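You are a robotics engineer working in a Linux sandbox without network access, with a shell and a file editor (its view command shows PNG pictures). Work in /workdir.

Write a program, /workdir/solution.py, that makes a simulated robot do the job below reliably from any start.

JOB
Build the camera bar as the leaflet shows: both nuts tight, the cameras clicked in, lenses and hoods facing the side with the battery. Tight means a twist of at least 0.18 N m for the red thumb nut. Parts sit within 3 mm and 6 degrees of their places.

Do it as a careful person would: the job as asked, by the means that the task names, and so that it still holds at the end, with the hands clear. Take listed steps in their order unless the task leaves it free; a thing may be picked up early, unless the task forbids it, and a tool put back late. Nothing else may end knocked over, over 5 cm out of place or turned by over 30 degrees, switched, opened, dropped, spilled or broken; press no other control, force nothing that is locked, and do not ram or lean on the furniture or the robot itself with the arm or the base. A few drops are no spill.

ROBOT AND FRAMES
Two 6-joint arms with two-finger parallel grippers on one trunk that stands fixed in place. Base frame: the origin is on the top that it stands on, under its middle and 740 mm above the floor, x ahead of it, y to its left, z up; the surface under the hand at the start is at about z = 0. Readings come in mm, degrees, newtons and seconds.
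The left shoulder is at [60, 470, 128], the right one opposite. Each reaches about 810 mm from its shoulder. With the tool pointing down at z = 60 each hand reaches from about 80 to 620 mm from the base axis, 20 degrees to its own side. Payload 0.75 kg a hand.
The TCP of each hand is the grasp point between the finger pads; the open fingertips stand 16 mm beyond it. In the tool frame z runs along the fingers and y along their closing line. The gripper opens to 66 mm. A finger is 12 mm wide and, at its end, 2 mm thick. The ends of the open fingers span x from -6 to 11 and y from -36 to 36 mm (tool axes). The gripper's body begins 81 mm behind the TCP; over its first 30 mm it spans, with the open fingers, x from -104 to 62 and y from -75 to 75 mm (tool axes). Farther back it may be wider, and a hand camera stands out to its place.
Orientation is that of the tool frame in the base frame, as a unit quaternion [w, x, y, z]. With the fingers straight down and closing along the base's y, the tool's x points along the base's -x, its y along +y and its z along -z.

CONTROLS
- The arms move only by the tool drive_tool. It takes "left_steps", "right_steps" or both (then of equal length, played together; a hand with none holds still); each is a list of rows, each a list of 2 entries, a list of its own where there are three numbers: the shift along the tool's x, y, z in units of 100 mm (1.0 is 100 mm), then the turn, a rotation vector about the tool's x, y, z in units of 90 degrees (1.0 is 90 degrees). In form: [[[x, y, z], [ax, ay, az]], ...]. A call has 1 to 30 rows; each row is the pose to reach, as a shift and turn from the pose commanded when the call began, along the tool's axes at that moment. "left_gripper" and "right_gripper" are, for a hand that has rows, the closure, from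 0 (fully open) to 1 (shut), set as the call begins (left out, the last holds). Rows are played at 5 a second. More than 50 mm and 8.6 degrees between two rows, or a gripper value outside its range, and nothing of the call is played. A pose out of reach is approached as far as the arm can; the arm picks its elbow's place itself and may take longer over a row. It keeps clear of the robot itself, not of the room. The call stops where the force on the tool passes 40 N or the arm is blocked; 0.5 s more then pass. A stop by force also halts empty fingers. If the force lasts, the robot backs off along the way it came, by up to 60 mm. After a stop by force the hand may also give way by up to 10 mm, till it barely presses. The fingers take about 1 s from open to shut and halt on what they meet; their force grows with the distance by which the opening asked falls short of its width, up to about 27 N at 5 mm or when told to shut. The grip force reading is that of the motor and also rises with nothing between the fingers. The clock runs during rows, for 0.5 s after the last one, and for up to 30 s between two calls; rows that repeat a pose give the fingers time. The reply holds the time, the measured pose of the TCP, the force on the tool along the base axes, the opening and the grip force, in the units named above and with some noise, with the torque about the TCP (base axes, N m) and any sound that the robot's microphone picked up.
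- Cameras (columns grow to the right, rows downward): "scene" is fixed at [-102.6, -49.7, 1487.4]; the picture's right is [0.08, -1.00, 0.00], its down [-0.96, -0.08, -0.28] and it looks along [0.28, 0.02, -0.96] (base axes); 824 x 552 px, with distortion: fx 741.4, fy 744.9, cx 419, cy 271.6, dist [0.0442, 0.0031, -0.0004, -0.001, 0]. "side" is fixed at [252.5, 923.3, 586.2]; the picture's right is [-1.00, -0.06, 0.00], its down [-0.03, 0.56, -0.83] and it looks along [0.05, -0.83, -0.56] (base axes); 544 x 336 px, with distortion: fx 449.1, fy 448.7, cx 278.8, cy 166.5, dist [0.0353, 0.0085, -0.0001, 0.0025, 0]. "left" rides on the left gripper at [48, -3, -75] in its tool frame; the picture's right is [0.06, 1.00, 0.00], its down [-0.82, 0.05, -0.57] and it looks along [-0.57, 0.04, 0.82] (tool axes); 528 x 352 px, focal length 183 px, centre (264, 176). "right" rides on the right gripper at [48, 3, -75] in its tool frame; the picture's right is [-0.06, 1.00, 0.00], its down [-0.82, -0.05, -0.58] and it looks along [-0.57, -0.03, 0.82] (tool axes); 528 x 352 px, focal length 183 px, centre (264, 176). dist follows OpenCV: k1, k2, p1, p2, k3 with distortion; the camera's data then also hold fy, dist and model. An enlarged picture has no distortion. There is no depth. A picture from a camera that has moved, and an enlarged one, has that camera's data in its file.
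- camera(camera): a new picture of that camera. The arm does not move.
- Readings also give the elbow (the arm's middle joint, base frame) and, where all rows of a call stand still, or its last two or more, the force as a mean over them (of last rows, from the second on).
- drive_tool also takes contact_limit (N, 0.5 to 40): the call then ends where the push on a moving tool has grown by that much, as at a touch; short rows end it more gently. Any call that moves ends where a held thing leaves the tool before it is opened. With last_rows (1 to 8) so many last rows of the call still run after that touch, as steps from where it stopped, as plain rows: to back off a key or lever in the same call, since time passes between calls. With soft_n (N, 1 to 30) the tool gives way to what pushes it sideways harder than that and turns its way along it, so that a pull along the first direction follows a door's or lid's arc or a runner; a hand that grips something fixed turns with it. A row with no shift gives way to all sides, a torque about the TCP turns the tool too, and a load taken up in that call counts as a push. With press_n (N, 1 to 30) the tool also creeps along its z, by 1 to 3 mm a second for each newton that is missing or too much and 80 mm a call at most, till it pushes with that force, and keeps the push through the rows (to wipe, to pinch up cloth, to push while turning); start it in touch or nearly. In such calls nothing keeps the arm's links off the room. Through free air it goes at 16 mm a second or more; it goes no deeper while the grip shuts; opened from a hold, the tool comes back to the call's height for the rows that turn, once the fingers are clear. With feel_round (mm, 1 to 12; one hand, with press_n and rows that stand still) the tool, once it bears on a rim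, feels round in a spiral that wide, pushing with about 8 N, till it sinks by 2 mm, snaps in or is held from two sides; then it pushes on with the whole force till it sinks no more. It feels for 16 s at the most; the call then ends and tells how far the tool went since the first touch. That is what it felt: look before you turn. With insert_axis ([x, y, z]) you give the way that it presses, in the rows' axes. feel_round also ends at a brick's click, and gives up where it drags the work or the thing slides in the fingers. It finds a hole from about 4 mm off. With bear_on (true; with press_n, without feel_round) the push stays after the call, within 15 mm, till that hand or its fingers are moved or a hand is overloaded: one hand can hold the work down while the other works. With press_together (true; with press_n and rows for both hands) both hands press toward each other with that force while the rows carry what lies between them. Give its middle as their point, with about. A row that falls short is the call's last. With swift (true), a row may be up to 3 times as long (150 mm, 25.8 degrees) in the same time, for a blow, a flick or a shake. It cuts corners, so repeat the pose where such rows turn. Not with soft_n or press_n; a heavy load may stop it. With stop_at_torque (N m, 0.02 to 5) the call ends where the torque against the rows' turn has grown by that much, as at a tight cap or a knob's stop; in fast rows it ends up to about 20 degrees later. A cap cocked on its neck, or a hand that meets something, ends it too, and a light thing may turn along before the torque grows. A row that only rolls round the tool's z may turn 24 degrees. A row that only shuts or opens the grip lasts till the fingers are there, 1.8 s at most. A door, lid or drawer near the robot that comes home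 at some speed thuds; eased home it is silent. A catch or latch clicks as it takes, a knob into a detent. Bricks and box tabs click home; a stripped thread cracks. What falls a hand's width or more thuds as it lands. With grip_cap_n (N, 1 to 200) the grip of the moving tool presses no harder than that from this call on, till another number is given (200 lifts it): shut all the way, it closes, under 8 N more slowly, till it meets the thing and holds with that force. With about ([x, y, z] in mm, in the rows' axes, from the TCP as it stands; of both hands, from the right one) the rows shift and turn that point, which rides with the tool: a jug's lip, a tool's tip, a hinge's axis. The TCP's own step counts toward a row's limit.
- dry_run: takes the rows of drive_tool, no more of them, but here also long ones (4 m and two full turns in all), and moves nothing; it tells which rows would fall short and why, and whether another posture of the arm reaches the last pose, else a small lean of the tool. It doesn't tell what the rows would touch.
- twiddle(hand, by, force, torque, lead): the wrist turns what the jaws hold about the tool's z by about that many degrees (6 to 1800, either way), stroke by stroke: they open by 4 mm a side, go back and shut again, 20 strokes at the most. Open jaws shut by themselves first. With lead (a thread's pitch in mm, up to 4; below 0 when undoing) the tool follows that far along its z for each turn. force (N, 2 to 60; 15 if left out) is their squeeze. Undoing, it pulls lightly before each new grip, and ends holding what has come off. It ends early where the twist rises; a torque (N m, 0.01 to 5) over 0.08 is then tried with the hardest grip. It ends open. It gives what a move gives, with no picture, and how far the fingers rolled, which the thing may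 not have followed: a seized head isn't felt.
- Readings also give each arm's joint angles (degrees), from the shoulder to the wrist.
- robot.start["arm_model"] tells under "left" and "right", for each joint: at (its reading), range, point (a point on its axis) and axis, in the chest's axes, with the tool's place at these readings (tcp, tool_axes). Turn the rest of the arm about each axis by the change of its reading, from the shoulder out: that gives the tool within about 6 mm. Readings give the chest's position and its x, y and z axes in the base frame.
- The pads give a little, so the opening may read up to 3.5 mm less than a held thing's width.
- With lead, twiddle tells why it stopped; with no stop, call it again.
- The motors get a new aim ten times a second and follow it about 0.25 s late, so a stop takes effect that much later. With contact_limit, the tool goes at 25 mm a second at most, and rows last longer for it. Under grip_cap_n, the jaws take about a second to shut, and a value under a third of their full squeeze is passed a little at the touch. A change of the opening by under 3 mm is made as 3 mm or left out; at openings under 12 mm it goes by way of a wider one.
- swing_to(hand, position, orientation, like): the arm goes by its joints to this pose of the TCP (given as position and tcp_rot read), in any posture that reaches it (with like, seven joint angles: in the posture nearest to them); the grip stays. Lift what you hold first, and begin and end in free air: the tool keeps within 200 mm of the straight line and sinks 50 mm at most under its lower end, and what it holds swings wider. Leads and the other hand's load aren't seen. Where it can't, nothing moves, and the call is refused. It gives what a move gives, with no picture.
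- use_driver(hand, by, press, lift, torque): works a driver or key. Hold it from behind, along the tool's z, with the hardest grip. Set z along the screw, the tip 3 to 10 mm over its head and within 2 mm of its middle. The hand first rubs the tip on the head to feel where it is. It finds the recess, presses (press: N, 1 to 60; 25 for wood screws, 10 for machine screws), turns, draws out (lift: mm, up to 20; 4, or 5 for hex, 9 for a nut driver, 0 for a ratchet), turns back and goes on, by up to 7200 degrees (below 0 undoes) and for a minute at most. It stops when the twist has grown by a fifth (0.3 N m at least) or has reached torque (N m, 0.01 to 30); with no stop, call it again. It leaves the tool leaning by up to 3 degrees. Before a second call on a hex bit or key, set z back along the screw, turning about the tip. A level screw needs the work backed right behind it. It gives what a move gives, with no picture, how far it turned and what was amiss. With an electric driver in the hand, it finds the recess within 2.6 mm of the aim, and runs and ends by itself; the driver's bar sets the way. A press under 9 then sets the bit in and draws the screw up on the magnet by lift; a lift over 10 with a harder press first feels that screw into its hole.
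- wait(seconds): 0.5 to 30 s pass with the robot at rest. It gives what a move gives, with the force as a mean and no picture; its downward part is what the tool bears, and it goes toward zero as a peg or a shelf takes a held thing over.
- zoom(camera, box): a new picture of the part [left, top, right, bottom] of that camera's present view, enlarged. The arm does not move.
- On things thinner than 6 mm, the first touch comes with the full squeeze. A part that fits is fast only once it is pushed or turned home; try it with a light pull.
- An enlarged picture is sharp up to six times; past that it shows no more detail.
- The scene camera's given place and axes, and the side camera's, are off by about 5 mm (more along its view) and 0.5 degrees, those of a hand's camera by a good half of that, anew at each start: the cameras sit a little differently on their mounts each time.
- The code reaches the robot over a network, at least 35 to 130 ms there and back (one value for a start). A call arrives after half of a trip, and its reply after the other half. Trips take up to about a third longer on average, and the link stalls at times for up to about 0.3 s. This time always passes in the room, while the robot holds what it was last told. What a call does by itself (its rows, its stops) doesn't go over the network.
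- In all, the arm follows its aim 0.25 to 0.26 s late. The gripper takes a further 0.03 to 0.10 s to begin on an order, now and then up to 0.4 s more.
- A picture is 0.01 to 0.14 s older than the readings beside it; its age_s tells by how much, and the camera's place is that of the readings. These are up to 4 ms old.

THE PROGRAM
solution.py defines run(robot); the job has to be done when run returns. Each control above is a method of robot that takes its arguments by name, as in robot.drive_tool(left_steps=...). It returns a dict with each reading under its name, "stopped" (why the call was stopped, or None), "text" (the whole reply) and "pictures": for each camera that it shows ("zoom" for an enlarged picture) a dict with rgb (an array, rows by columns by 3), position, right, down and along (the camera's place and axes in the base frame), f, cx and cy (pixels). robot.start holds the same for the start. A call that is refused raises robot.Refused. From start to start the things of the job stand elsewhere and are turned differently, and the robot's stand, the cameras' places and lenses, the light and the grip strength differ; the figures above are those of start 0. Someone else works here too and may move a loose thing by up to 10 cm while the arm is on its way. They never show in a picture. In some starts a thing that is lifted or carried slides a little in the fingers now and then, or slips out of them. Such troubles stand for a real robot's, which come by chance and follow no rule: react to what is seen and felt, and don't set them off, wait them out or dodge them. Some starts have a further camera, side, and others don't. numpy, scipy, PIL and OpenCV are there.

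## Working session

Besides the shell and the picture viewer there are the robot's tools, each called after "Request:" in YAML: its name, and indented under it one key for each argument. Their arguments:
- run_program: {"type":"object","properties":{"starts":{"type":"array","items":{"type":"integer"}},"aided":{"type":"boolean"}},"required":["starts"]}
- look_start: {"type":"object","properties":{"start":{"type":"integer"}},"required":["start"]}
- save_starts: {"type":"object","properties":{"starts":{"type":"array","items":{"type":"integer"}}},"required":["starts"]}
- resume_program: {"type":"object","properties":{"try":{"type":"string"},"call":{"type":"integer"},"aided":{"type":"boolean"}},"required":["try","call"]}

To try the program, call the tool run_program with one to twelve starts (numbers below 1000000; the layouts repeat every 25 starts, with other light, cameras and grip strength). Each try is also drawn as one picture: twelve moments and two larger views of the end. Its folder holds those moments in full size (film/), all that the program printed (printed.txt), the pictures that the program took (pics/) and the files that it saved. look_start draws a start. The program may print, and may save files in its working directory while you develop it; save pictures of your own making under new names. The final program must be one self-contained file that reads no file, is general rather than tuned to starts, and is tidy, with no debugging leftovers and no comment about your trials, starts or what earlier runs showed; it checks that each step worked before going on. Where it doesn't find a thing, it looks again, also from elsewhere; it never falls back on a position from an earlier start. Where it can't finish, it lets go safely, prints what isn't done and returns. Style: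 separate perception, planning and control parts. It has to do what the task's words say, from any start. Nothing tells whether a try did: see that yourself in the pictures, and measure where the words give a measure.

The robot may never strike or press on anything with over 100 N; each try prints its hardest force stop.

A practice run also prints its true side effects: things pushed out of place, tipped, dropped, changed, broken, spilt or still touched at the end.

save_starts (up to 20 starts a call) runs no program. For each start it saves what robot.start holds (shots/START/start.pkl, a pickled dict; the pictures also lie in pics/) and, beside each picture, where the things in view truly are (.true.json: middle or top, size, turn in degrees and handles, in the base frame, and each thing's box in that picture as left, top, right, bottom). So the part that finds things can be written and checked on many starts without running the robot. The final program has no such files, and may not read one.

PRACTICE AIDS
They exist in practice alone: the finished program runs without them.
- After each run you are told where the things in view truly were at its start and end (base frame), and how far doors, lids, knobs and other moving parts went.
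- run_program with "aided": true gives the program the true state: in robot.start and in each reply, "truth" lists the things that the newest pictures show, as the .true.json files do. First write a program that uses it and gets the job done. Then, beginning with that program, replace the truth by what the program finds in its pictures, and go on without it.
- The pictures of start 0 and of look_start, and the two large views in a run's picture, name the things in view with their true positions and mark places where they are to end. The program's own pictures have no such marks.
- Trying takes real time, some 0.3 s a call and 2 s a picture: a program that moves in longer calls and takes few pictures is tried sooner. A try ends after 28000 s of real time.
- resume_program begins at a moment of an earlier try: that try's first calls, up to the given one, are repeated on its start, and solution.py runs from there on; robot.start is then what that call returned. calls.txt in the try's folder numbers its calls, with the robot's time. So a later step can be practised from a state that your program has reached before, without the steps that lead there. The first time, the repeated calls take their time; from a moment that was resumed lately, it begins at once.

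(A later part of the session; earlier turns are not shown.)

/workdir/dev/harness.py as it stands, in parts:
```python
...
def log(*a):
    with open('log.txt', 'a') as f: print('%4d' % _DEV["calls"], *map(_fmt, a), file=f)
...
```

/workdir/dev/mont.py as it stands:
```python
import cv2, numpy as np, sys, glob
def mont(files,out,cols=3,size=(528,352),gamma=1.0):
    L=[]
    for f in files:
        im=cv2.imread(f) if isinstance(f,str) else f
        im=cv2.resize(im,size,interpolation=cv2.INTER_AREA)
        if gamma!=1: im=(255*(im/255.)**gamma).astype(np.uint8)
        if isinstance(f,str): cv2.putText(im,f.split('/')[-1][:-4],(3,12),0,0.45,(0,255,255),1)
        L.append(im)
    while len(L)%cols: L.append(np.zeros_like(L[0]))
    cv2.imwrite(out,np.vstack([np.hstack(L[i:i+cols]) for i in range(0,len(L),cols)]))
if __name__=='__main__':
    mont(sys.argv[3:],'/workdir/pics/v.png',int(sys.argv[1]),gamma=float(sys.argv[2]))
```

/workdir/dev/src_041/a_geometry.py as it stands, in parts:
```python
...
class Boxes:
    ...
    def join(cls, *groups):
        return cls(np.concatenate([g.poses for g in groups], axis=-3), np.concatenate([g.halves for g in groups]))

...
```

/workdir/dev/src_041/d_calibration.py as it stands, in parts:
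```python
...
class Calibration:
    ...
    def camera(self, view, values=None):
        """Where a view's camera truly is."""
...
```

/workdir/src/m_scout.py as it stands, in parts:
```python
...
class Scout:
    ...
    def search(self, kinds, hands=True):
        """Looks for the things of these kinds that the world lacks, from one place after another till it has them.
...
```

```bash
cd /workdir && cat src/g_planner.py src/h_vantage.py
```

```text
# ======================================================================================
# PLANNING: ways through the room
# ======================================================================================

class Router:
    """Plans one arm's ways among fixed boxes, with the boxes that ride on its tool."""

    def __init__(self, kinematics, in_hand, obstacles):
        self.kinematics, self.in_hand = kinematics, in_hand
        self.obstacles, self.base = obstacles, kinematics.base()

    def clearance(self, joints, enough=30.0):
        body = self.kinematics.body(joints, self.in_hand)
        return np.minimum(body.clearance(self.obstacles, enough), self.own_room(joints, enough))

    def own_room(self, joints, enough):
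        """How far the hand keeps from the base of its own arm."""
        return self.in_hand.at(self.kinematics.forward(joints)).clearance(self.base, enough)

    @staticmethod
    def stride(a, b):
        """About how far the hand's farthest corner moves between joint angles, in mm."""
        return np.linalg.norm((a - b) * (9, 9, 7, 4, 4, 2), axis=-1)

    def route(self, start, goal, trail=()):
        """Joint angles from the start to the goal, with straight stretches between them, or None.

        trail holds joint angles by which the arm has come, and which may lead it out again.
        """
        for clear in (24.0, 13.0, 6.0):
            way = self._route(start, goal, trail, clear)
            if way is not None:
                return way
        return None

    def _route(self, start, goal, trail, clear):
        """A way that keeps so many mm clear; near its two ends it may be as tight as they are."""
        ends = np.array([start, goal])
        tools, tight = self.kinematics.forward(ends), self.clearance(ends)

        def free(a, b):
            joints = np.linspace(a, b, int(self.stride(a, b) / 14) + 2)
            away = np.linalg.norm(self.kinematics.forward(joints)[:, None, :3, 3] - tools[:, :3, 3], axis=-1)
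            needed = np.minimum((np.minimum(tight, clear) - 1.5 + 0.25 * np.maximum(away - 45, 0)).min(axis=1), clear)
            return (self.clearance(joints) >= needed).all()

        if free(start, goal):
            return ends
        random = np.random.default_rng(0)
        exits = [shift(*far * way) @ tool for tool in tools for far in (45, 85, 145) for way in
                 (Z, -tool[:3, 2], *(turn(2, yaw_of(tool) + angle)[:3, 0] + 0.05 * Z for angle in range(0, 360, 45)))]
        lifted = [end - (0, up, bend, 0, -0.5 * (up + bend), 0)
                  for end in ends for up in (8, 18, 32, 46) for bend in (-15, 0, 20)]
        swung = [end + (waist, 0, 0, 0, 0, 0) for end in ends for waist in (-60, -30, 30, 60)]
        nodes = np.vstack([self.kinematics.solve(np.array(exits)), lifted, swung, *trail])
        least = min(tight.min() - 1.5, clear)
        for spread in (0, 20) if clear < 10 else (0,):
            stray = nodes[random.integers(len(nodes), size=3 * spread)] + random.normal(0, spread, (3 * spread, 6))
            nodes = np.vstack([nodes, stray])
            nodes = nodes[(self.kinematics.room(nodes) > -2) & (self.clearance(nodes) > least)]
            way = self._search(np.vstack([ends, nodes]), least, free)
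            if way is not None:
                return way
        return None

    def _search(self, nodes, least, free):
        """The shortest way from the first node to the second whose stretches prove free.

        While none does, ever more points of all long stretches are tried at once for the least clearance.
        """
        lengths, proven = self.stride(nodes[:, None], nodes) + 60.0, set()
        for attempt in range(200):
            share = {6: 0.5, 12: 0.27, 18: 0.73, 40: 0.13, 50: 0.87}.get(attempt)
            if share:
                a, b = np.nonzero(np.triu(lengths > 250))
                hit = self.clearance(nodes[a] + share * (nodes[b] - nodes[a]), least + 1) < least
                lengths[a[hit], b[hit]] = lengths[b[hit], a[hit]] = 0.0
            before = dijkstra(lengths, indices=1, return_predecessors=True)[1]
            if before[0] < 0:
                return None
            way = [0]
            while way[-1] != 1:
                way.append(before[way[-1]])
            for a, b in sorted(set(zip(way, way[1:])) - proven, key=lambda pair: lengths[pair]):
                if not free(nodes[a], nodes[b]):
                    lengths[a, b] = lengths[b, a] = 0.0
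                    break
                proven.add((a, b))
            else:
                return nodes[way]
        return None


# ======================================================================================
# PLANNING: grasps, and where to set a part down to grasp it anew
# ======================================================================================

PINCH = 9.0 * Z

# For each kind: the axis along which the fingers close, its width there, and the points to pinch, best first.
GRIPS = {
    UPRIGHT: [(1, 20.0, [(0, 0, 78), (0, 0, 58)])],
    RAIL: [(1, 36.0, [(0, 0, 9.5), (0, 0, 11), (0, 0, 12.5), (0, 0, 13.5)])],
    NUT: [(1, 25.5, [(0, 0, 10), (0, 0, 12), (0, 0, 5)])],
    CRADLE: [(1, 34.8, [(0, 0, 11), (0, 0, 14), (0, 0, 7), (14, 0, 11)]), (0, 58.8, [(0, 0, 13), (0, 0, 10), (0, 0, 7)])],
    CAMERA: [(0, 52.0, [(0, 0, 42), (0, 0, 31), (0, 0, 20)]), (1, 28.0, [(0, 0, 44), (0, 0, 31), (0, 0, 18)])],
    HOOD: [(0, 58.8, [(0, 4, 15), (0, 4, 11)])],
    BATTERY: [(1, 28.0, [(x, 0, 50) for x in (5, 0, 10, 15, 20)] + [(0, 0, 32), (0, 0, 14)])],
    RECORDER: [(1, 50.0, [(0, 0, 20)] + [(x, 0, 22.5) for x in (0, 12, 6, 18)] + [(0, 0, 8)])],
}
AWKWARD_GRIPS = {CAMERA: [(2, 62.0, [(0, 0, 31)])], HOOD: [(1, 49.5, [(0, 0, 19)])], BATTERY: [(2, 64.0, [(0, 0, 32)])]}


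class Grasp:
    """A pose of the tool in a part's frame, with the part's width between the fingers."""

    def __init__(self, pose, width, cost=0.0):
        self.pose, self.width, self.cost = pose, width, cost
        self.opening = min(width + 9.0, 66.0)


def grasps_of(kind, awkward):
    """The grasps all round a kind; the awkward ones, across it or by the fingertips, are for where there is little room."""
    angles = [a + b for a in (0, 90, 180, 270) for b in (0, 5, 10, 15, 22, 30, 38, 45, 52, 60, 68, 75, 80, 85)]
    grasps = []
    for order, (axis, width, points) in enumerate(GRIPS[kind] + awkward * AWKWARD_GRIPS.get(kind, [])):
        across, cost = (turn(2, 90), np.eye(4), turn(0, 90))[axis], 0.4 * order if order < len(GRIPS[kind]) else 3.0
        for (rank, point), angle, flip in itertools.product(enumerate(points), angles, (0, 180)):
            pose = shift(*point) @ across @ turn(1, angle) @ turn(2, flip) @ shift(*-PINCH)
            for back in (0, 5, 10) if awkward else (0,):
                if not back or (np.abs(apply(pose, (0, 0, 11 - back)) - kind.middle) < kind.size / 2).all():
                    grasps.append(Grasp(pose @ shift(z=-back), width, cost + 0.25 * rank + 0.4 * back))
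    return grasps


class Transfer:
    """One carry: the hand takes the part, seen as lying at start, with a grasp and sets it down at end."""

    def __init__(self, hand, grasp, start, end, last, cost):
        self.hand, self.grasp, self.start, self.end, self.last, self.cost = hand, grasp, start, end, last, cost


class Station:
    """A pose at which a part is taken or set down, with the cost of each hand and grasp there.

    rise is how far the part is lifted there, back how far the open hand draws back, tilt how far it may lean,
    and gate a shift by which the lifted part comes in. With skew, the fingers may come askew by so many degrees,
    and turn the part as they shut.
    """

    RISE, CLEAR = 34.0, 34.0

    def __init__(self, planner, pose, rise=RISE, back=42.0, tilt=62.0, weight=1.0, gate=np.eye(4), skew=0.0):
        self.planner, self.rise, self.back, self.gate, self.checked = planner, rise, back, gate, False
        kind = planner.kind
        skews = [np.eye(4)] + [kind.about_middle(turn(axis, side * skew)) for axis in range(3) for side in (-1, 1) if skew]
        self.poses = np.array([pose @ change @ symmetry for change in skews for symmetry in kind.symmetries])
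        self.tools = self.poses[:, None] @ planner.poses
        self.costs = np.full((len(HANDS),) + self.tools.shape[:2], np.inf)
        lean = np.degrees(np.arccos(np.clip(-self.tools[..., 2, 2], -1, 1)))
        askew = np.abs(self.tools[..., :3, 1] @ pose[:3, :3]).max(axis=-1) < 0.999
        usable = (lean <= tilt) & (np.abs(self.tools[..., 2, 1]) < 0.6)
        usable[len(kind.symmetries):] &= askew[len(kind.symmetries):]
        tools = self.tools[usable]
        lever = apply(pose, kind.middle) - tools[:, :3, 3] - tools[:, :3, :3] @ PINCH
        cost = weight * (lean[usable] / 35) ** 2 + np.linalg.norm(lever[:, :2], axis=1) / 25 + 4.0 * askew[usable] * bool(skew)
        for index, hand in enumerate(HANDS):
            kinematics = planner.world.kinematics[hand]
            room = kinematics.room(kinematics.solve(self.key_poses(tools)))
            strain = np.maximum(1 - room[0] / 22, 0) ** 2 * 1.5
            self.costs[index][usable] = np.where(room.min(axis=0) > 1.5, cost + strain, np.inf)
            self.costs[index] += 1.2 * sum(np.maximum(1 - self.distances(tool) / 36, 0)
                                           for used, tool in planner.world.shunned if used == hand) ** 2

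    def distances(self, tool):
        """How far each grasp's tool is from a pose, a degree counting for about as much as a mm."""
        return np.linalg.norm((self.tools - tool)[..., :3, :] * (50, 50, 50, 1), axis=(-2, -1))

    def key_poses(self, tools):
        keys = [tools, tools @ shift(z=-self.back), shift(z=self.rise) @ tools]
        return np.array(keys + [self.gate @ key for key in keys[1:] if self.gate[:3, 3].any()])

    def check(self, obstacles, least=1.0):
        """Rules out the grasps with which the robot's boxes come nearer than least to an obstacle or the parked arm.

        Those that leave the fingers little room get dearer, and so do those near the base, which the robot may refuse.
        """
        self.checked, planner = True, self.planner
        part, play = planner.kind.boxes.at(self.poses[0]), 0.9 if planner.daring else 1.9
        for (index, hand), opening in itertools.product(enumerate(HANDS), set(planner.openings)):
            which = np.isfinite(self.costs[index]) & (planner.openings == opening)
            if not which.any():
                continue
            tools, fingers = self.tools[which], gripper_boxes(opening)
            router = Router(planner.world.kinematics[hand], fingers, Boxes.join(obstacles, planner.parked[hand]))
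            keys = self.key_poses(tools)
            between = np.concatenate([keys, [tools @ shift(z=-self.back / 2), shift(z=self.rise / 2) @ tools]])
            joints = router.kinematics.solve(between)
            free = (router.clearance(joints).min(axis=0) > least) & (fingers.at(tools).clearance(part) > play)
            roomy = fingers.grown(np.array([4, 4, -1])).at(tools).clearance(obstacles[1:])
            cramped = np.clip(-roomy / 4, 0, 1) + (4 - router.own_room(joints[:3], 40.0).min(axis=0) / 10) ** 2
            self.costs[index][which] += np.where(free, cramped, np.inf)

    def favour(self, hand, tool):
        """Makes all grasps dearer but those of this hand with the tool near this pose."""
        self.costs += 1.5
        self.costs[HANDS.index(hand)] -= np.clip(1.5 - self.distances(tool) / 12, 0, 1.5)

    @property
    def best(self):
        """The cost of each hand and grasp with the best of the part's symmetries."""
        return self.costs.min(axis=1).ravel()


class GraspPlanner:
    """Finds the cheapest chain of carries that brings a part to a step's place.

    held is the hand and grasp that have it now. The first carry only sets the part aside if its step is not yet due,
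    or if it is held and still not plain which way round it is. daring is 1 to allow awkward grasps and little
    room, and 2 to allow skew fingers too.
    """

    REGRASP = 3.0

    def __init__(self, world, thing, step, parked, held=None, daring=0):
        self.world, self.thing, self.kind, self.step = world, thing, thing.kind, step
        self.parked, self.held, self.daring, self.unsure = parked, held, daring, len(thing.options) > 1
        self.early = step is not world.next_step or bool(held) and self.unsure
        self.grasps = ([held[1]] if held else []) + grasps_of(thing.kind, daring > 0)
        self.poses = np.array([grasp.pose for grasp in self.grasps])
        self.openings = np.array([grasp.opening for grasp in self.grasps])
        self.own = np.tile([grasp.cost for grasp in self.grasps], len(HANDS))
        self.future = Boxes.join(world.obstacles(thing), *world.boxes_before(step))

    def hemmed_in(self):
        """Whether the room and the grown build will leave hardly any grasp, even with all loose parts gone."""
        start, world = Station(self, self.thing.pose), self.world
        start.check(Boxes.join(world.obstacles(*world.loose(*PARTS)), *world.boxes_before(self.step)))
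        return np.isfinite(start.costs).sum() < 6

    def plan(self, near=None):
        """The first carry of the best chain, or None; near is a hand and a pose that it had better keep."""
        if self.held:
            start, first = None, np.full(len(self.own), np.inf)
            first[HANDS.index(self.held[0]) * len(self.grasps)] = 0.0
        else:
            start = Station(self, self.thing.pose, skew=13.0 * (self.daring > 1 and self.kind is not NUT))
            start.check(self.world.obstacles(self.thing))
            if near:
                start.favour(*near)
            first = start.best
            if self.unsure:
                covers_spots = np.abs(self.poses[:, :3, 1] @ self.kind.spots[0, 1]) > 0.7
                first += 6.0 * np.tile(covers_spots, len(HANDS))
        if not np.isfinite(first).any():
            return None
        step = self.step
        goal = Station(self, self.world.place_of(step) @ step.entry, step.depth + 10, Station.CLEAR, step.lean, 2.0,
                       self.world.gate_of(step))
        goal.check(self.future, -1.0 if self.daring else 1.0)
        direct = None if self.early else self.chain(start, first, goal, [])
        return direct if direct and direct.cost <= 5 else self.chain(start, first, goal, self.free_stations())

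    def chain(self, start, first, goal, stations):
        """The first carry of the best chain by way of up to three stations, which are checked only as they are used."""
        fresh = np.tile(np.where((np.arange(len(self.grasps)) == 0) & bool(self.held), np.inf, 0.0), len(HANDS))
        while True:
            values, chain = goal.best + self.own, []
            costs = np.array([station.best for station in stations]).reshape(-1, len(values))
            for level in range(3 if stations else 0):
                onward = costs + values + fresh
                via = costs + onward.min(axis=1, keepdims=True) + self.REGRASP + self.own
                if self.early and level == 2:
                    values = np.full(len(values), np.inf)
                chain.insert(0, (via.min(axis=0) < values, via.argmin(axis=0), onward.argmin(axis=1)))
                values = np.minimum(values, via.min(axis=0))
            choice = int(np.argmin(first + values))
            if not np.isfinite(first[choice] + values[choice]):
                return None
            used, link = [], choice
            for better, station, onward in chain:
                if better[link]:
                    used.append(stations[station[link]])
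                    link = onward[station[link]]
            if all(station.checked for station in used):
                break
            next(station for station in used if not station.checked).check(self.future)
        hand, grasp = divmod(choice, len(self.grasps))
        start, end = (s and s.poses[s.costs[hand, :, grasp].argmin()] for s in (start, (used + [goal])[0]))
        return Transfer(HANDS[hand], self.grasps[grasp], start, end, not used, first[choice] + values[choice])

    def free_stations(self):
        """Stations at free spots of the table and the trays, for the ways in which the part stands well."""
        kind, world = self.kind, self.world
        fixed = Boxes.join(world.obstacles(self.thing)[1:], *(arm.base() for arm in world.kinematics.values()))
        spots = world.spots(20)
        on_pocket = world.foot.pose @ shift(-25, -30, 28)
        stations = [Station(self, on_pocket)] if kind is RAIL and kind.boxes.at(on_pocket).clearance(fixed) > -1 else []
        overturns = [alike for alike in kind.lookalikes if alike[2, 2] < 0]
        for rest, overturn in itertools.product(kind.rests.values(), [np.eye(4)] + overturns):
            if self.worth_resting(rest @ overturn):
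                for yaw in range(0, 360 // len(kind.symmetries), 30):
                    poses = spots @ turn(2, yaw) @ rest @ overturn
                    room = kind.boxes.at(poses).clearance(fixed.above(TRAY_FLOOR + 1), 60.0)
                    stations += [Station(self, poses[k]) for k in self.spread_out(spots, room)]
        return stations

    def worth_resting(self, lying):
        """Whether to set the part down in this way: upright or as it lies, or any way while it is far from upright."""
        up = self.thing.pose[2, :3]
        return (lying[2, 2] > 0.9 or lying[2, :3] @ up > 0.9 or up[2] < (0.3 if self.daring else -0.3)
                or self.kind is CAMERA and lying[2, 1] > 0.9)

    @staticmethod
    def spread_out(spots, room):
        """The roomiest spots near some points between and before the arms."""
        chosen = set()
        for point in ((200, 0), (170, -130), (170, 130), (330, -200), (330, 200), (380, -370), (380, 370)):
            merit = np.where(room > 14, room - 0.25 * np.linalg.norm(spots[:, :2, 3] - point, axis=1), -np.inf)
            if np.isfinite(merit.max()):
                chosen.add(int(merit.argmax()))
        return chosen


# ======================================================================================
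# PLANNING: where to look from
# ======================================================================================

def vantages(router, mount, point, distances, clear, slant=55):
    """Joint angles with which the hand's camera sees a point over its fingers, with so many mm of room."""
    random, count = np.random.default_rng(0), 1500
    angles = random.uniform((0, 180 - slant, 0), (360, 180, 360), (count, 3))
    sights = frame(Rotation.from_euler("ZYZ", angles, degrees=True).as_matrix(), point)
    sights[:, :3, 3] -= sights[:, :3, 2] * random.uniform(*distances, (count, 1))
    joints = router.kinematics.solve(sights @ turn(0, -17) @ inverse(mount))
    joints = joints[router.kinematics.room(joints) > 8]
    return joints[router.clearance(joints, clear + 1) > clear]


def showings(router, thing, grasp, view):
    """Joint angles with which a held thing turns the side with its spots to a fixed camera, high over the table."""
    kinematics = router.kinematics
    joints = np.random.default_rng(0).uniform((-90, -40, 26, -100, 12, -160), (90, 25, 90, 100, 80, 160), (40000, 6))
    joints = joints[kinematics.room(joints) > 3]
    poses = kinematics.forward(joints) @ inverse(grasp.pose)
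    middles, normals = poses[:, :3, 3], poses[:, :3, :3] @ thing.kind.spots[0, 1]
    facing = (unit(view.pose[:3, 3] - middles) * normals).sum(axis=1)
    good = (facing > 0.7) & (middles[:, 0] > 160) & (middles[:, 2] < 860) & view.inside(view.project(middles)[0], 70)
    joints, poses = joints[good], poses[good]
    free = router.clearance(joints) > 29
    joints, poses = joints[free][:150], poses[free][:150]
    hand = gripper_boxes(grasp.width)
    bare = [not kinematics.body(q, hand).shape().hides(view.pose[:3, 3], apply(pose, thing.kind.spots.sum(axis=1))).any()
            for q, pose in zip(joints, poses)]
    return joints[np.array(bare, bool)]


def nut_stroke(router, place):
    """Joint angles along the longest clockwise roll of the hand round a nut's place, with the least lean that will do."""
    kinematics, best = router.kinematics, np.zeros((0, 6))
    away = place[:2, 3] - kinematics.shoulder[:2, 3]
    facing = shift(*place[:3, 3]) @ turn(2, np.degrees(np.arctan2(away[1], away[0])))
    for lean in range(0, 21, 2):
        tool = facing @ shift(z=11.5 + lean / 12) @ turn(1, 180 - lean) @ shift(*-PINCH)
        joints = np.repeat(kinematics.solve(np.array([tool, tool @ shift(z=-30)]))[:, None], 33, axis=1)
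        joints[..., 5] = np.linspace(-160, 160, 33)
        blocked = ((kinematics.room(joints) < 4) | (router.clearance(joints) < 0.5)).any(axis=0)
        ends = np.flatnonzero(np.r_[True, blocked, True])
        longest = np.diff(ends).argmax()
        best = max(best, joints[0, ends[longest]:ends[longest + 1] - 1], key=len)
        if len(best) > 17:
            break
    return best


def unloading(router, held, spots):
    """The tool's pose that brings the boxes held in it down over one of some spots, as flat and as free as can be."""
    spins = np.array([turn(2, yaw) @ turn(1, 180 + lean) for yaw in range(0, 360, 45) for lean in range(-45, 46, 15)])
    lowest, own = ((spins[:, 2, :3] @ boxes.shape().points.T).min(axis=1) for boxes in (router.in_hand, held))
    tilts = np.degrees(np.arccos(np.abs(spins[:, 2, :3] @ held.poses[0, :3, :3]).max(axis=1).clip(0, 1)))
    tools = (spots[:, None] @ frame(spins[:, :3, :3], np.outer(2 - lowest, Z))).reshape(-1, 4, 4)
    costs = np.tile(own - lowest + tilts / 4, len(spots))
    joints = router.kinematics.solve(np.array([tools, shift(z=40) @ tools]))
    good = np.flatnonzero((router.kinematics.room(joints) > 10).all(axis=0))
    good = good[np.argsort(costs[good])[:1500]]
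    above_floor = Router(router.kinematics, router.in_hand, router.obstacles.above(TRAY_FLOOR + 1))
    room = above_floor.clearance(joints[:, good]).min(axis=0)
    return tools[good[np.where(room > 8, costs[good] - room / 3, np.inf).argmin()]] if (room > 8).any() else None


class HoleSearch:
    """Where an opening is likely to be, round where it was seen, given the spots at which a part did not go in."""

    def __init__(self):
        self.spots = np.array(list(itertools.product(np.linspace(-4, 4, 21), repeat=2)))
        self.odds = np.exp(-0.5 * (self.spots ** 2).sum(axis=1) / 1.3 ** 2)

    def nearness(self, spot):
        return np.exp(-(np.linalg.norm(self.spots - spot, axis=-1) / 1.3) ** 4)

    def likeliest(self):
        return self.spots[(self.nearness(self.spots[:, None]) @ self.odds).argmax()]

    def rule_out(self, spot):
        self.odds *= 1 - 0.9 * self.nearness(spot)
```

```bash
cd /workdir && cat src/f_world.py src/z_job.py; grep -n "^ *8[23][0-9]\|^8[23][0-9]" runs/041_start50/replies.txt | cut -c1-260 | head -20
```

```text
# ======================================================================================
# PLANNING: what stands where
# ======================================================================================

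class Thing:
    """A thing that lies flat on a level, or askew if that is None.

    votes tell how well each of its kind's lookalikes suits what has been seen, familiar that there is little doubt
    about how it lies, and vetted that it has been made sure that a hand can still take it when its turn comes.
    """

    def __init__(self, kind, pose, level):
        self.kind, self.pose, self.level = kind, pose, level
        self.votes, self.familiar, self.vetted = np.zeros(len(kind.lookalikes)), False, False

    @property
    def middle(self):
        return apply(self.pose, self.kind.middle)

    @property
    def options(self):
        """The lookalikes that it may still be."""
        return [k for k, votes in enumerate(self.votes) if votes > self.votes.max() - 1.0]

    @property
    def levelled(self):
        return self.pose if self.level is None else self.kind.levelled(self.pose, self.level)

    def found_at(self, pose, level):
        """Takes the pose that a close look has shown; if that is quite another, the votes so far are void."""
        pose = self.kind.alike(pose, self.pose)
        if gap_between(self.pose, pose)[1] > 45:
            self.votes[:] = 0.0
        self.pose, self.level, self.familiar = pose, level, True

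    def vote(self, votes):
        """Takes in votes, and takes the thing to be turned as the best lookalike; tells that turn."""
        alikes, votes = self.kind.lookalikes, self.votes + votes
        best, votes = alikes[votes.argmax()], np.maximum(votes - votes.max(), -2.5)
        self.pose = self.pose @ best
        self.votes = np.array([votes[np.argmin([np.abs(best @ a - b).max() for b in alikes])] for a in alikes])
        return best


class World:
    """The things that have been found, the build's steps, and the room that the robot must keep out of.

    doubted holds things that were not there when a hand came, missed the place where each kind was last lost, and
    shunned the (hand, pose) pairs that led to mishaps. side and far tell how far to the right and ahead the room is free.
    """

    TABLE = Boxes.between(((-400, -900, -100), (1100, 900, 0)))
    UNKNOWN = Boxes.between(((0, -400, 0), (700, 400, 120)), ((200, -600, 0), (700, 600, 120)))
    MAST = Boxes.between(((-52, -52, 0), (52, 52, 45)), ((-300, -32, 0), (32, 32, 900)))

    def __init__(self, kinematics):
        self.kinematics, self.steps = kinematics, leaflet_steps()
        self.clear()

    def clear(self):
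        self.things, self.doubted, self.shunned, self.missed = [], [], [], {}
        self.surveyed, self.side, self.far = False, 580.0, 660.0

    def of(self, *kinds):
        return [thing for thing in self.things if thing.kind in kinds]

    def add(self, kind, pose):
        """Notes a thing; as it stands on the table, the wall can only begin beyond it."""
        middle, flat = apply(pose, kind.middle), np.abs(pose[2, :3]).max() > 0.998
        self.things.append(Thing(kind, pose, 0.0 if kind in (FOOT, TRAY, LEAFLET) else self.level_at(middle) if flat else None))
        self.side = max(self.side, -middle[1] + 50)
        self.far = max(self.far, pose[0, 3] + 200 if kind is LEAFLET else middle[0] + 45)
        return self.things[-1]

    def lose(self, thing):
        self.things.remove(thing)
        if thing.familiar:
            self.missed[thing.kind] = thing.middle

    def forget(self, thing):
        self.lose(thing)
        self.doubted.append(thing)

    def doubt_at(self, kind, point):
        """What speaks against a thing at a point: vain looks there, a loss far from it, or the foot without a loss."""
        letdowns = sum(thing.kind is kind and np.linalg.norm(thing.middle - point) < 15 for thing in self.doubted)
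        away = np.hypot(*(self.missed.get(kind, point) - point)[:2])
        on_foot = kind not in self.missed and self.level_at(point) > TRAY_FLOOR
        return 0.15 * (letdowns + np.clip(away / 150 - 0.8, 0, 1) + on_foot)

    def lacking(self, kinds):
        """How many things are yet to be found of each of these kinds that is not complete."""
        return {kind: kind.count - len(self.of(kind)) for kind in kinds if len(self.of(kind)) < kind.count}

    @property
    def foot(self):
        return self.of(FOOT)[0]

    @property
    def built(self):
        return [self.foot] + [step.thing for step in self.steps if step.thing]

    @property
    def next_step(self):
        return next((step for step in self.steps if not step.fast), None)

    @property
    def exposed(self):
        """The steps whose parts are only put on, with nothing on them yet, so that they could be knocked off."""
        covered = [carrier for step in self.steps if step.thing for carrier in step.carriers]
        return [step for step in self.steps if step.thing and step.kind in (CRADLE, HOOD) and step not in covered]

    def loose(self, *kinds):
        return [thing for thing in self.of(*kinds) if thing not in self.built]

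    @staticmethod
    def move(things, pose):
        """Moves the first of some things to a pose, and the others with it."""
        change = pose @ np.linalg.inv(things[0].pose)
        for thing in things:
            thing.pose = change @ thing.pose

    @staticmethod
    def shape_of(things):
        """Some things as one shape, in the frame of the first."""
        shape = Shape()
        for thing in things:
            shape.add(thing.kind.shape, inverse(things[0].pose) @ thing.pose)
        return shape

    def place_of(self, step):
        """Where a step's part goes, given how the parts that carry it sit."""
        nominal = self.foot.pose @ step.place
        if not step.carriers or not all(carrier.thing for carrier in step.carriers):
            return nominal
        places = [c.kind.alike(c.thing.pose, self.foot.pose @ c.place) @ inverse(c.place) @ step.place for c in step.carriers]
        if step.kind is RAIL:
            a, b = (apply(c.thing.pose, (0, 0, 126)) for c in step.carriers)
            return shift(*(a + b) / 2 - 26 * Z) @ turn(2, np.degrees(np.arctan2(*(b - a)[1::-1])))
        if step.kind is NUT:
            return frame(nominal[:3, :3], places[0][:3, 3])
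        return places[0]

    def last_step(self, kind):
        return [step for step in self.steps if step.kind is kind][-1]

    def boxes_before(self, step):
        """The room that the parts will take which have yet to be built in before a step."""
        return [early.kind.boxes.at(self.foot.pose @ early.place) for early in self.steps[:self.steps.index(step)]
                if not early.thing]

    def gate_of(self, step):
        """The shift from a step's place to where the hand comes down."""
        return shift(*-step.gate * self.foot.pose[:3, 1])

    def level_at(self, point):
        """The height of what a thing would lie on at a point."""
        for kind, half, level in ((FOOT, (122, 63), 14.0), (TRAY, (138, 143), TRAY_FLOOR)):
            if any((np.abs(apply(inverse(thing.pose), point)[:2]) < half).all() for thing in self.of(kind)):
                return level
        return 0.0

    def level_under(self, thing):
        """The height from which a thing rises, though it may lean on something."""
        if thing.level is not None:
            return thing.level
        return max(self.level_at(thing.middle), thing.middle[2] - thing.kind.height(thing.pose) / 2 - 12)

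    def overlaps(self, thing, pose):
        """Whether a thing at a pose would be where another part is known to be."""
        boxes = thing.kind.boxes.at(pose)
        return any(other.familiar and boxes.clearance(other.kind.boxes.at(other.pose)) < -9
                   for other in self.loose(thing.kind) if other is not thing)

    def spots(self, step):
        """Poses all over that part of the table and the trays which the hands reach well."""
        points = itertools.product(range(90, 500, step), range(-440, 441, step))
        return np.array([shift(x, y, self.level_at((x, y, 0))) for x, y in points])

    def near(self, point, distance):
        return [thing for thing in self.things
                if np.linalg.norm(thing.middle - point) < distance + np.linalg.norm(thing.kind.size) / 2]

    def shapes_near(self, point, *without, within=150):
        """The (shape, pose) pairs that may hide what is at a point."""
        return [(thing.kind.shape, thing.pose) for thing in self.near(point, within) if thing not in without]

    def obstacles(self, *without):
        """The table first, the robot's mast, the room beyond the table, and the things."""
        wall = Boxes.between(((-400, -self.side - 200, 0), (1100, -self.side, 1200)), ((self.far, -900, 0), (1100, 900, 1200)))
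        return Boxes.join(self.TABLE, self.MAST, wall, *(() if self.surveyed else (self.UNKNOWN,)),
                          *(thing.kind.boxes.at(thing.pose) for thing in self.things if thing not in without))


# ======================================================================================
# THE JOB
# ======================================================================================

class Job:
    """Works through the leaflet."""

    TRIES = 9

    def __init__(self, robot):
        self.link = Link(robot)
        calibration = Calibration(robot.start)
        self.world = World(calibration.kinematics)
        self.arms = {hand: Arm(hand, self.link, calibration) for hand in HANDS}
        self.mover = Mover(self.world, self.arms)
        self.scout = Scout(self.world, calibration, Eyes(self.link, calibration, self.arms), self.mover)
        self.handler = Handler(self.world, self.mover, self.scout)
        self.fitter = Fitter(self.world, self.scout, self.handler)

    def build(self):
        self.persist(self.look_round)
        while self.world.next_step:
            self.persist(self.take_step)
            if not self.world.next_step:
                self.persist(lambda: self.scout.search(PARTS))

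    def look_round(self):
        self.scout.calibrate()
        self.scout.search([TRAY] + PARTS)

    def take_step(self):
        step = self.world.next_step
        checkpoint(step.kind.name)  # DEV
        self.handler.clear_way(step)
        if step.thing is None:
            arm, end = self.handler.fetch(step)
            self.fitter.fit(arm, step, end)
        if not step.fast:
            self.fitter.make_fast(step)

    def persist(self, action):
        """Tries an action till it works, with the hands drawn back and a fresh look after each mishap."""
        for attempt in range(self.TRIES):
            try:
                if attempt:
                    self.recover()
                action()
                self.world.shunned.clear()
                return
            except (Mishap, ValueError) as mishap:
                print(f"Trying again: {mishap}.")
                log("MISHAP", mishap, _tb.format_exc() if isinstance(mishap, ValueError) else "")  # DEV
        raise Failure("no try has worked")

    def recover(self):
        self.handler.recover()
        if self.world.surveyed:
            self.scout.search(PARTS)

    def give_up(self, reason):
        """Puts down what the hands hold, draws them clear and tells what is left to do."""
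        left = [step.kind.name for step in self.world.steps if not step.fast]
        print(f"Stopped: {reason}. Not built in: {', '.join(left) or 'nothing'}.")
        log("NOT DONE", reason, _tb.format_exc()[-900:])  # DEV
        for arm in sorted(self.arms.values(), key=lambda arm: arm.thing is not None):
            with contextlib.suppress(Mishap):
                self.handler.back_off(arm)
                if arm.thing:
                    self.handler.unload(arm)
                self.mover.park(arm)


def run(robot):
    job = Job(robot)
    job = dev_begin(job)  # DEV
    try:
        job.build()
    except Exception as trouble:
        job.give_up(trouble)
1639:820 drive_tool {} 
1641:821 drive_tool {} 
1643:822 drive_tool {} 
1645:823 drive_tool {} 
1647:824 drive_tool {} 
1649:825 camera {'camera': 'left'} 
1651:826 zoom {'camera': 'left', 'box': [175, 99, 354, 218]} 
1653:827 drive_tool {'press_n': 16, 'insert_axis': [-0.6216257920122151, 0.015087685736220926, 0.783169034400819]} 
1655:828 drive_tool {'press_n': 24, 'insert_axis': [-0.6216257920122151, 0.015087685736220926, 0.783169034400819]} 
1657:829 drive_tool {'press_n': 30, 'insert_axis': [-0.6216257920122151, 0.015087685736220926, 0.783169034400819]} 
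1659:830 drive_tool {'press_n': 1, 'insert_axis': [-0.6216257920122151, 0.015087685736220926, 0.783169034400819]} 
1661:831 swing_to {'hand': 'left', 'position': [475.18582149768474, 8.807479629930242, 189.5713031282787], 'orientation': [-0.22513370418609382, -0.6415624864421622, 0.679653543541796, -0.2752879437619439], 'like': [39.01695577957181, 35.376924053876884, 0.0, 
1663:832 drive_tool {'grip_cap_n': 200.0, 'left_gripper': 0.0757575757575758} 
1665:833 drive_tool {} 
1667:834 camera {'camera': 'left'} 
1669:835 zoom {'camera': 'left', 'box': [202, 89, 323, 169]} 
1671:836 swing_to {'hand': 'left', 'position': [469.3298982034919, 49.57065931065796, 237.3127616789841], 'orientation': [-0.22568523831315054, -0.6400270544217254, 0.6790117808511121, -0.2799545396688319], 'like': [35.711865674254184, 27.65392169457868, 0.0, 
1673:837 drive_tool {} 
1675:838 swing_to {'hand': 'left', 'position': [464.7034640883709, 77.37869609517975, 266.40264571839947], 'orientation': [-0.22646567630433787, -0.6401767543824525, 0.6795621274915935, -0.2776370571149812], 'like': [33.27725899487288, 23.639073270944795, 0.0,
1677:839 drive_tool {} 
```

```bash
cd /workdir && sed -n 1653,1666p runs/041_start50/replies.txt | cut -c1-520; ls runs/041_start50/dbg | grep "^08[12345]"; ls runs/041_start50/state | sort -n | tail -22 | tr '\n' ' '; grep -h "pressed" runs/04[01]*/log.txt runs/03[5-9]*/log.txt | awk '{print $3}' | sort | uniq -c
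```

```text
827 drive_tool {'press_n': 16, 'insert_axis': [-0.6216257920122151, 0.015087685736220926, 0.783169034400819]} 
    time: 1598.5 | left_position: [476.4, 10.1, 173.6] | left_tcp_rot: [-0.226, -0.65, 0.681, -0.252] | left_wrist_force: [5.6, -3.6, 14.9] | left_mean force: [7.26, -4.86, 11.0] | left_ft_torque: [0.28, 0.3, -0.15] | left_width: 51.0 | left_finger_force: 32.8 | left_joint angles: [38.9, 37.6, 0.0, 52.8, 32.2, 65.2, 118.8] | left_elbow: [239.2, 326.0, 330.0] | right_position: [385.9, -421.6, 812.4] | right_tcp_rot: [0.885, -0.035, 0.462, 0.048] | right_wrist_force: [0.5, -0.1, 0.9] | right_mean force: [0.62, 0.35, 
828 drive_tool {'press_n': 24, 'insert_axis': [-0.6216257920122151, 0.015087685736220926, 0.783169034400819]} 
    time: 1600.8 | left_position: [476.2, 6.5, 172.5] | left_tcp_rot: [-0.231, -0.644, 0.677, -0.272] | left_wrist_force: [3.6, -2.3, 22.5] | left_mean force: [4.75, -2.81, 19.97] | left_ft_torque: [0.15, 0.52, -0.29] | left_width: 51.0 | left_finger_force: 33.2 | left_joint angles: [39.0, 36.4, 0.0, 56.0, 34.2, 61.4, 116.3] | left_elbow: [236.1, 328.0, 334.0] | right_position: [385.7, -421.7, 812.5] | right_tcp_rot: [0.885, -0.035, 0.462, 0.048] | right_wrist_force: [1.2, 0.3, 0.8] | right_mean force: [1.04, 0.42,
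829 drive_tool {'press_n': 30, 'insert_axis': [-0.6216257920122151, 0.015087685736220926, 0.783169034400819]} 
    time: 1603.0 | left_position: [476.9, 3.4, 171.3] | left_tcp_rot: [-0.234, -0.64, 0.674, -0.284] | left_wrist_force: [3.1, -2.7, 29.4] | left_mean force: [3.84, -2.8, 28.7] | left_ft_torque: [0.02, 0.5, -0.28] | left_width: 51.1 | left_finger_force: 33.2 | left_joint angles: [39.0, 36.1, 0.0, 57.6, 35.7, 59.1, 114.8] | left_elbow: [235.0, 328.0, 335.9] | right_position: [385.6, -421.7, 812.6] | right_tcp_rot: [0.885, -0.035, 0.462, 0.048] | right_wrist_force: [0.5, -0.4, 0.2] | right_mean force: [0.82, 0.38, 1.
830 drive_tool {'press_n': 1, 'insert_axis': [-0.6216257920122151, 0.015087685736220926, 0.783169034400819]} 
    time: 1605.3 | left_position: [476.0, 8.5, 171.8] | left_tcp_rot: [-0.226, -0.647, 0.68, -0.26] | left_wrist_force: [-4.4, 2.5, 5.5] | left_mean force: [-3.42, 2.03, 11.83] | left_ft_torque: [-0.42, -0.14, 0.16] | left_width: 51.1 | left_finger_force: 32.8 | left_joint angles: [39.0, 36.9, 0.0, 54.6, 32.8, 63.2, 117.7] | left_elbow: [236.9, 327.1, 332.0] | right_position: [385.4, -421.7, 812.7] | right_tcp_rot: [0.885, -0.035, 0.462, 0.048] | right_wrist_force: [0.9, 0.0, 1.5] | right_mean force: [0.77, 0.22, 0
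831 swing_to {'hand': 'left', 'position': [475.18582149768474, 8.807479629930242, 189.5713031282787], 'orientation': [-0.22513370418609382, -0.6415624864421622, 0.679653543541796, -0.2752879437619439], 'like': [39.01695577957181, 35.376924053876884, 0.0, 54.50312523581792, 32.98392896411638, 63.09264015799856, 117.64508308943891]} 
    time: 1606.2 | left_position: [476.0, 7.7, 173.0] | left_tcp_rot: [-0.227, -0.647, 0.679, -0.263] | left_wrist_force: [4.3, -4.1, 2.3] | left_ft_torque: [0.04, 0.11, -0.07] | left_width: 51.1 | left_finger_force: 32.9 | left_joint angles: [39.0, 36.9, 0.0, 54.5, 33.0, 63.1, 117.6] | left_elbow: [236.9, 327.1, 332.0] | right_position: [385.1, -421.6, 812.7] | right_tcp_rot: [0.885, -0.035, 0.461, 0.047] | right_wrist_force: [1.2, -1.0, 1.5] | right_ft_torque: [0.0, 0.0, 0.02] | right_width: 61.0 | right_finger_f
832 drive_tool {'grip_cap_n': 200.0, 'left_gripper': 0.0757575757575758} 
    time: 1607.9 | left_position: [476.1, 7.7, 172.4] | left_tcp_rot: [-0.226, -0.647, 0.68, -0.262] | left_wrist_force: [1.9, -1.1, 0.1] | left_mean force: [2.37, -2.27, 0.52] | left_ft_torque: [-0.14, -0.09, 0.11] | left_width: 61.1 | left_finger_force: 0.1 | left_joint angles: [39.0, 36.9, 0.0, 54.7, 33.0, 62.9, 117.6] | left_elbow: [236.9, 327.1, 332.0] | right_position: [385.0, -421.7, 812.8] | right_tcp_rot: [0.885, -0.035, 0.461, 0.047] | right_wrist_force: [0.5, -0.3, 1.0] | right_mean force: [0.62, 0.33, 1
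833 drive_tool {} 
    time: 1610.6 | left_position: [471.2, 48.5, 220.8] | left_tcp_rot: [-0.227, -0.646, 0.679, -0.265] | left_wrist_force: [9.5, -7.3, 1.8] | left_mean force: [9.12, -7.13, 1.94] | left_ft_torque: [-0.03, -0.13, 0.1] | left_width: 61.1 | left_finger_force: 0.0 | left_joint angles: [35.7, 29.2, 0.0, 58.8, 33.6, 67.5, 116.5] | left_elbow: [221.2, 354.0, 361.0] | right_position: [384.8, -421.7, 812.8] | right_tcp_rot: [0.885, -0.035, 0.461, 0.047] | right_wrist_force: [1.2, -0.1, 1.5] | right_mean force: [0.31, 0.07, 
0814_aim.jpg
0826_aim.jpg
0835_seat.jpg
369.pkl 385.pkl 539.pkl 557.pkl 577.pkl 591.pkl 607.pkl 624.pkl 660.pkl 681.pkl 696.pkl 747.pkl 763.pkl 812.pkl 851.pkl 863.pkl 875.pkl 887.pkl 899.pkl 911.pkl 923.pkl 935.pkl       4 12
     56 16
      1 18
     51 24
      1 26
     10 30
```

```bash
cd /workdir && cat src/b_parts.py | sed -n 1,221p | cut -c1-200 | grep -n "class Step" -A 60 | head -90; cat dev/off.py
```

```text
195:class Step:
196-    """One step of the leaflet: a kind of part, its place in the foot's frame and the steps whose parts carry it.
197-
198-    depth is how far it goes down from where it first meets them, and proud how far it stays up till it is screwed
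199-    or clicked home. entry is its pose in the place's frame when it is let go, and snug how far it is drawn to the
200-    front, against a wall, on its way down. lean is how far the hand may be from upright, and gate how far in front
201-    of the place it comes down and leaves again. thing is the part once it sits there, and fast tells that it is home.
202-    """
203-
204-    def __init__(self, kind, place, depth, carriers=(), proud=0.0, entry=np.eye(4), snug=0.0, lean=50.0, gate=0.0):
205-        self.kind, self.place, self.depth, self.carriers = kind, place, depth, list(carriers)
206-        self.proud, self.entry, self.snug, self.lean, self.gate = proud, entry, snug, lean, gate
207-        self.thing, self.fast = None, False
208-
209-
210-def leaflet_steps():
211-    """The steps in their order. The finished bar is in the hand's way for the last two, which go in tipped forward."""
212-    uprights = [Step(UPRIGHT, shift(x, RAIL_Y, 14), 26) for x in STUD_X]
213-    rail = Step(RAIL, shift(0, RAIL_Y, 114), 26, uprights)
214-    nuts = [Step(NUT, shift(x, RAIL_Y, 126), 14, [upright], proud=6, lean=16) for x, upright in zip(STUD_X, uprights)]
215-    cradles = [Step(CRADLE, shift(x, RAIL_Y, 126), 9, [rail]) for x in PEG_X]
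216-    cameras = [Step(CAMERA, cradle.place @ shift(z=11), 9, [cradle], proud=2) for cradle in cradles]
217-    hoods = [Step(HOOD, camera.place @ shift(0, -7.6, 37.2), 25, [camera], snug=1) for camera in cameras]
218-    recorder = Step(RECORDER, shift(60, -28, 14), 10, entry=shift(y=-21.5) @ turn(0, 19) @ shift(y=25))
219-    battery = Step(BATTERY, shift(-60, -30, 14), 10, entry=shift(0, -11.5, 4) @ turn(0, 14) @ shift(y=14),
220-                   snug=2.5, lean=62, gate=30)
221-    return [*uprights, rail, *nuts, *cradles, *cameras, *hoods, recorder, battery]
"""offline helpers: exec(open('/workdir/dev/off.py').read())"""
import glob, json, pickle, sys, os, types
os.environ['OMP_NUM_THREADS']='1'
for _f in sorted(glob.glob('/workdir/src/*.py'))+['/workdir/dev/harness.py']: exec(compile(open(_f).read(),_f,'exec'),globals())
def log(*a):
    if VERBOSE: print(*map(_fmt,a))
VERBOSE=True
def keep_picture(*a): pass
def load(path):
    _DEV['robot']=None
    n,job,extra=_U(open(path,'rb')).load(); _DEV['job']=job
    return job,extra
def pic(path):
    d=json.load(open(path[:-4]+'.json')); d['rgb']=cv2.imread(path)[:,:,::-1].copy(); return d
def draw(view,items,scale=2,gamma=0.6):
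    im=cv2.resize((255*(view.image[:,:,::-1]/255.)**gamma).astype(np.uint8),None,fx=scale,fy=scale,interpolation=cv2.INTER_CUBIC)
    for k,(shape,pose) in enumerate(items):
        c=Contour(view,shape,pose,[it for j,it in enumerate(items) if j!=k])
        for p,h in zip(c.pixels,c.half):
            a=((p-h*0.5+0.5)*scale-0.5)*16; b=((p+h*0.5+0.5)*scale-0.5)*16
            cv2.line(im,tuple(int(x) for x in a),tuple(int(x) for x in b),((0,255,0),(255,0,255))[k%2],1,cv2.LINE_AA,4)
    return im
```

```bash
cd /workdir && cat > /tmp/p.py <<'E'
import re,glob,numpy as np
for d in sorted(glob.glob('runs/04[01]*')+glob.glob('runs/03[4-9]*')):
    L=open(d+'/log.txt').read().split('\n'); out=[]; cur=[]; tilt=None
    for l in L:
        m=re.search(r'plan camera.* last tilt (\d+)/(\d+)',l)
        if m: tilt=m.group(2)
        m=re.search(r'pressed (\d+) \[(.*?)\] \[(.*?)\]',l)
        if m and int(m.group(1))>12: cur.append((int(m.group(1)),np.array(m.group(2).split(),float),np.array(m.group(3).split(),float)))
        if 'eased' in l and cur:
            dr=cur[-1][1]-cur[0][1]
            out.append(f"t{tilt} {cur[-1][0]}N f{cur[-1][2][2]:.0f} d{np.hypot(*dr[:2]):.1f}"); cur=[]
    print(d[5:],' | '.join(out))
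E
python3 /tmp/p.py
```

```text
034_start1 t0 24N f28 d1.4 | t0 30N f34 d1.1 | t0 24N f28 d1.7
034_start10 t0 24N f28 d1.7 | t0 24N f28 d2.0 | t0 16N f17 d0.0
034_start11 
034_start12 t0 16N f19 d0.0 | t14 30N f33 d4.3 | t0 24N f28 d1.0
034_start2 
034_start25 t37 24N f27 d2.1 | t36 24N f25 d2.6 | t36 24N f23 d2.6
034_start31 t0 24N f28 d1.4 | t1 24N f29 d0.5 | t45 24N f26 d0.8
034_start4 
034_start8 t37 30N f32 d4.7 | t0 24N f28 d0.7 | t45 24N f25 d2.0
034_start9 
035_start2 
036_start2 
037_start2 
038_start26 
038_start27 
038_start28 
038_start30 
038_start32 
038_start33 
039_start11 
039_start2 t0 16N f18 d0.0 | t13 30N f34 d3.8 | t1 24N f27 d2.5
039_start25 t44 24N f25 d2.5 | t37 16N f16 d0.0 | t37 24N f24 d3.1
039_start31 t0 24N f27 d1.7 | t0 24N f29 d0.8 | t44 24N f25 d1.5
039_start33 t38 24N f26 d2.0 | t38 24N f26 d2.5 | t45 24N f27 d2.2
039_start35 t30 24N f23 d2.9 | t0 24N f28 d1.1 | t0 24N f28 d1.0
039_start37 t0 24N f28 d1.6 | t14 30N f33 d3.8 | t0 24N f27 d1.3
039_start4 t45 30N f32 d1.8 | t38 24N f25 d1.2
039_start8 t37 24N f24 d1.7 | t38 24N f25 d2.2 | t44 24N f26 d2.2
039_start9 t37 30N f32 d5.2 | t37 24N f27 d1.9 | t37 24N f26 d2.7
040_start9 
041_start11 t37 24N f25 d2.1 | t3 30N f34 d2.2 | t0 16N f16 d0.0
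041_start26 t0 24N f26 d1.0 | t0 30N f35 d0.8 | t0 24N f27 d1.2
041_start28 t38 24N f26 d1.9 | t45 24N f25 d1.6 | t37 24N f28 d2.0
041_start30 t21 24N f24 d2.9 | t0 30N f35 d1.2 | t21 24N f27 d1.3
041_start31 t45 24N f27 d1.8 | t0 30N f36 d2.1 | t45 24N f26 d1.7
041_start32 t0 24N f27 d1.0 | t13 30N f34 d3.1 | t13 26N f30 d1.1 | t0 24N f27 d1.1
041_start35 t0 16N f21 d0.0 | t0 24N f26 d1.6 | t0 24N f27 d1.0
041_start50 t44 24N f25 d2.5 | t38 24N f24 d2.3 | t37 30N f29 d6.0
041_start59 t37 24N f26 d1.8 | t37 24N f25 d1.9 | t37 16N f17 d0.0
041_start9 t38 24N f27 d2.0 | t39 24N f26 d1.7 | t39 24N f26 d1.9
```

```bash
cd /workdir && python3 dev/mont.py 3 1 runs/041_start50/dbg/0814_aim.jpg runs/041_start50/dbg/0826_aim.jpg runs/041_start50/dbg/0835_seat.jpg
```

```text
(no output)
```

View /workdir/pics/v.png

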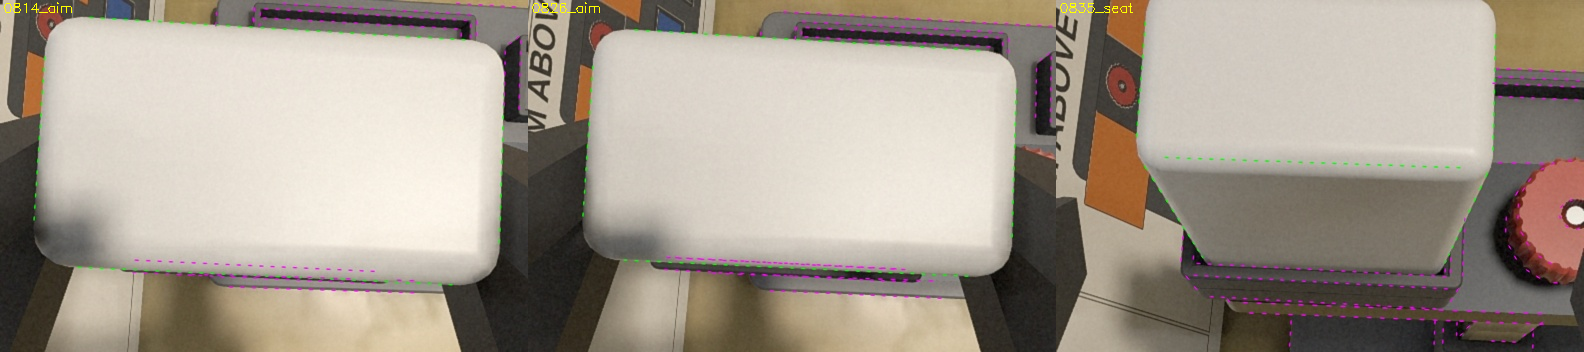

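```bash
cd /workdir && for d in runs/041_*; do echo "$d: $(grep MISHAP $d/log.txt | awk '{$2="";print}' | tr '\n' ';' | cut -c1-700)"; done; grep -n "checkpoint\|MISHAP" runs/041_start30/log.txt | sed -n 6,30p | cut -c1-100
```

```text
runs/041_start11: 1032  the recorder does not sit right;1147  the battery does not sit right;
runs/041_start26: 398  the nut does not go in;658  the fingers did not shut on the nut;1245  the battery does not sit right;
runs/041_start28: 403  the nut is not where it was;979  the battery does not sit right;
runs/041_start30: 334  the nut does not go in;442  the nut does not go in;468  the nut is not where it was;608  the nut does not go in;730  the nut does not go in;862  the nut does not go in;1557  the battery does not sit right;
runs/041_start31: 244  the nut has slid in the hand;265  the nut could not be used as it was held;621  the cradle is not where it was;706  the right arm was stopped on its way (stopped in row 5 (right hand): the held thing left the tool; the commanded pose is now the measured one);1184  the battery does not sit right;
runs/041_start32: 1030  the battery does not sit right;
runs/041_start35: 121  the camera is not where it was;997  the battery does not sit right;
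runs/041_start50: 135  the right hand does not come back;835  the camera does not click in;851  the camera does not click in;863  the camera does not click in;875  the camera does not click in;887  the camera does not click in;899  the camera does not click in;911  the camera does not click in;923  the camera does not click in;935  the camera does not click in;
runs/041_start59: 
runs/041_start9: 563  the right hand was stopped (stopped in row 10 (right hand): the held thing left the tool; the commanded pose is now the measured one);955  the battery does not sit right;
156: 190 == checkpoint over rail sim 319 s, real 390 s, cpu 38 s
177: 209 == checkpoint nut sim 337 s, real 415 s, cpu 40 s
201: 226 == checkpoint over nut sim 378 s, real 468 s, cpu 52 s
317: 334 MISHAP the nut does not go in 
332: 346 == checkpoint nut sim 602 s, real 720 s, cpu 56 s
336: 348 == checkpoint over nut sim 612 s, real 728 s, cpu 57 s
443: 442 MISHAP the nut does not go in 
461: 460 == checkpoint nut sim 834 s, real 965 s, cpu 66 s
477: 468 MISHAP the nut is not where it was 
493: 482 == checkpoint nut sim 875 s, real 1011 s, cpu 83 s
512: 499 == checkpoint over nut sim 917 s, real 1048 s, cpu 92 s
628: 608 MISHAP the nut does not go in 
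643: 622 == checkpoint nut sim 1138 s, real 1296 s, cpu 97 s
647: 624 == checkpoint over nut sim 1147 s, real 1306 s, cpu 98 s
762: 730 MISHAP the nut does not go in 
780: 749 == checkpoint nut sim 1380 s, real 1569 s, cpu 106 s
799: 765 == checkpoint over nut sim 1421 s, real 1608 s, cpu 115 s
904: 862 MISHAP the nut does not go in 
919: 876 == checkpoint nut sim 1634 s, real 1873 s, cpu 120 s
923: 878 == checkpoint over nut sim 1644 s, real 1882 s, cpu 121 s
1011:1008 == checkpoint nut sim 1972 s, real 2190 s, cpu 124 s
1025:1025 == checkpoint over nut sim 2005 s, real 2218 s, cpu 129 s
1078:1116 == checkpoint cradle sim 2236 s, real 2443 s, cpu 133 s
1091:1132 == checkpoint over cradle sim 2263 s, real 2469 s, cpu 136 s
1115:1147 == checkpoint cradle sim 2279 s, real 2490 s, cpu 139 s
```

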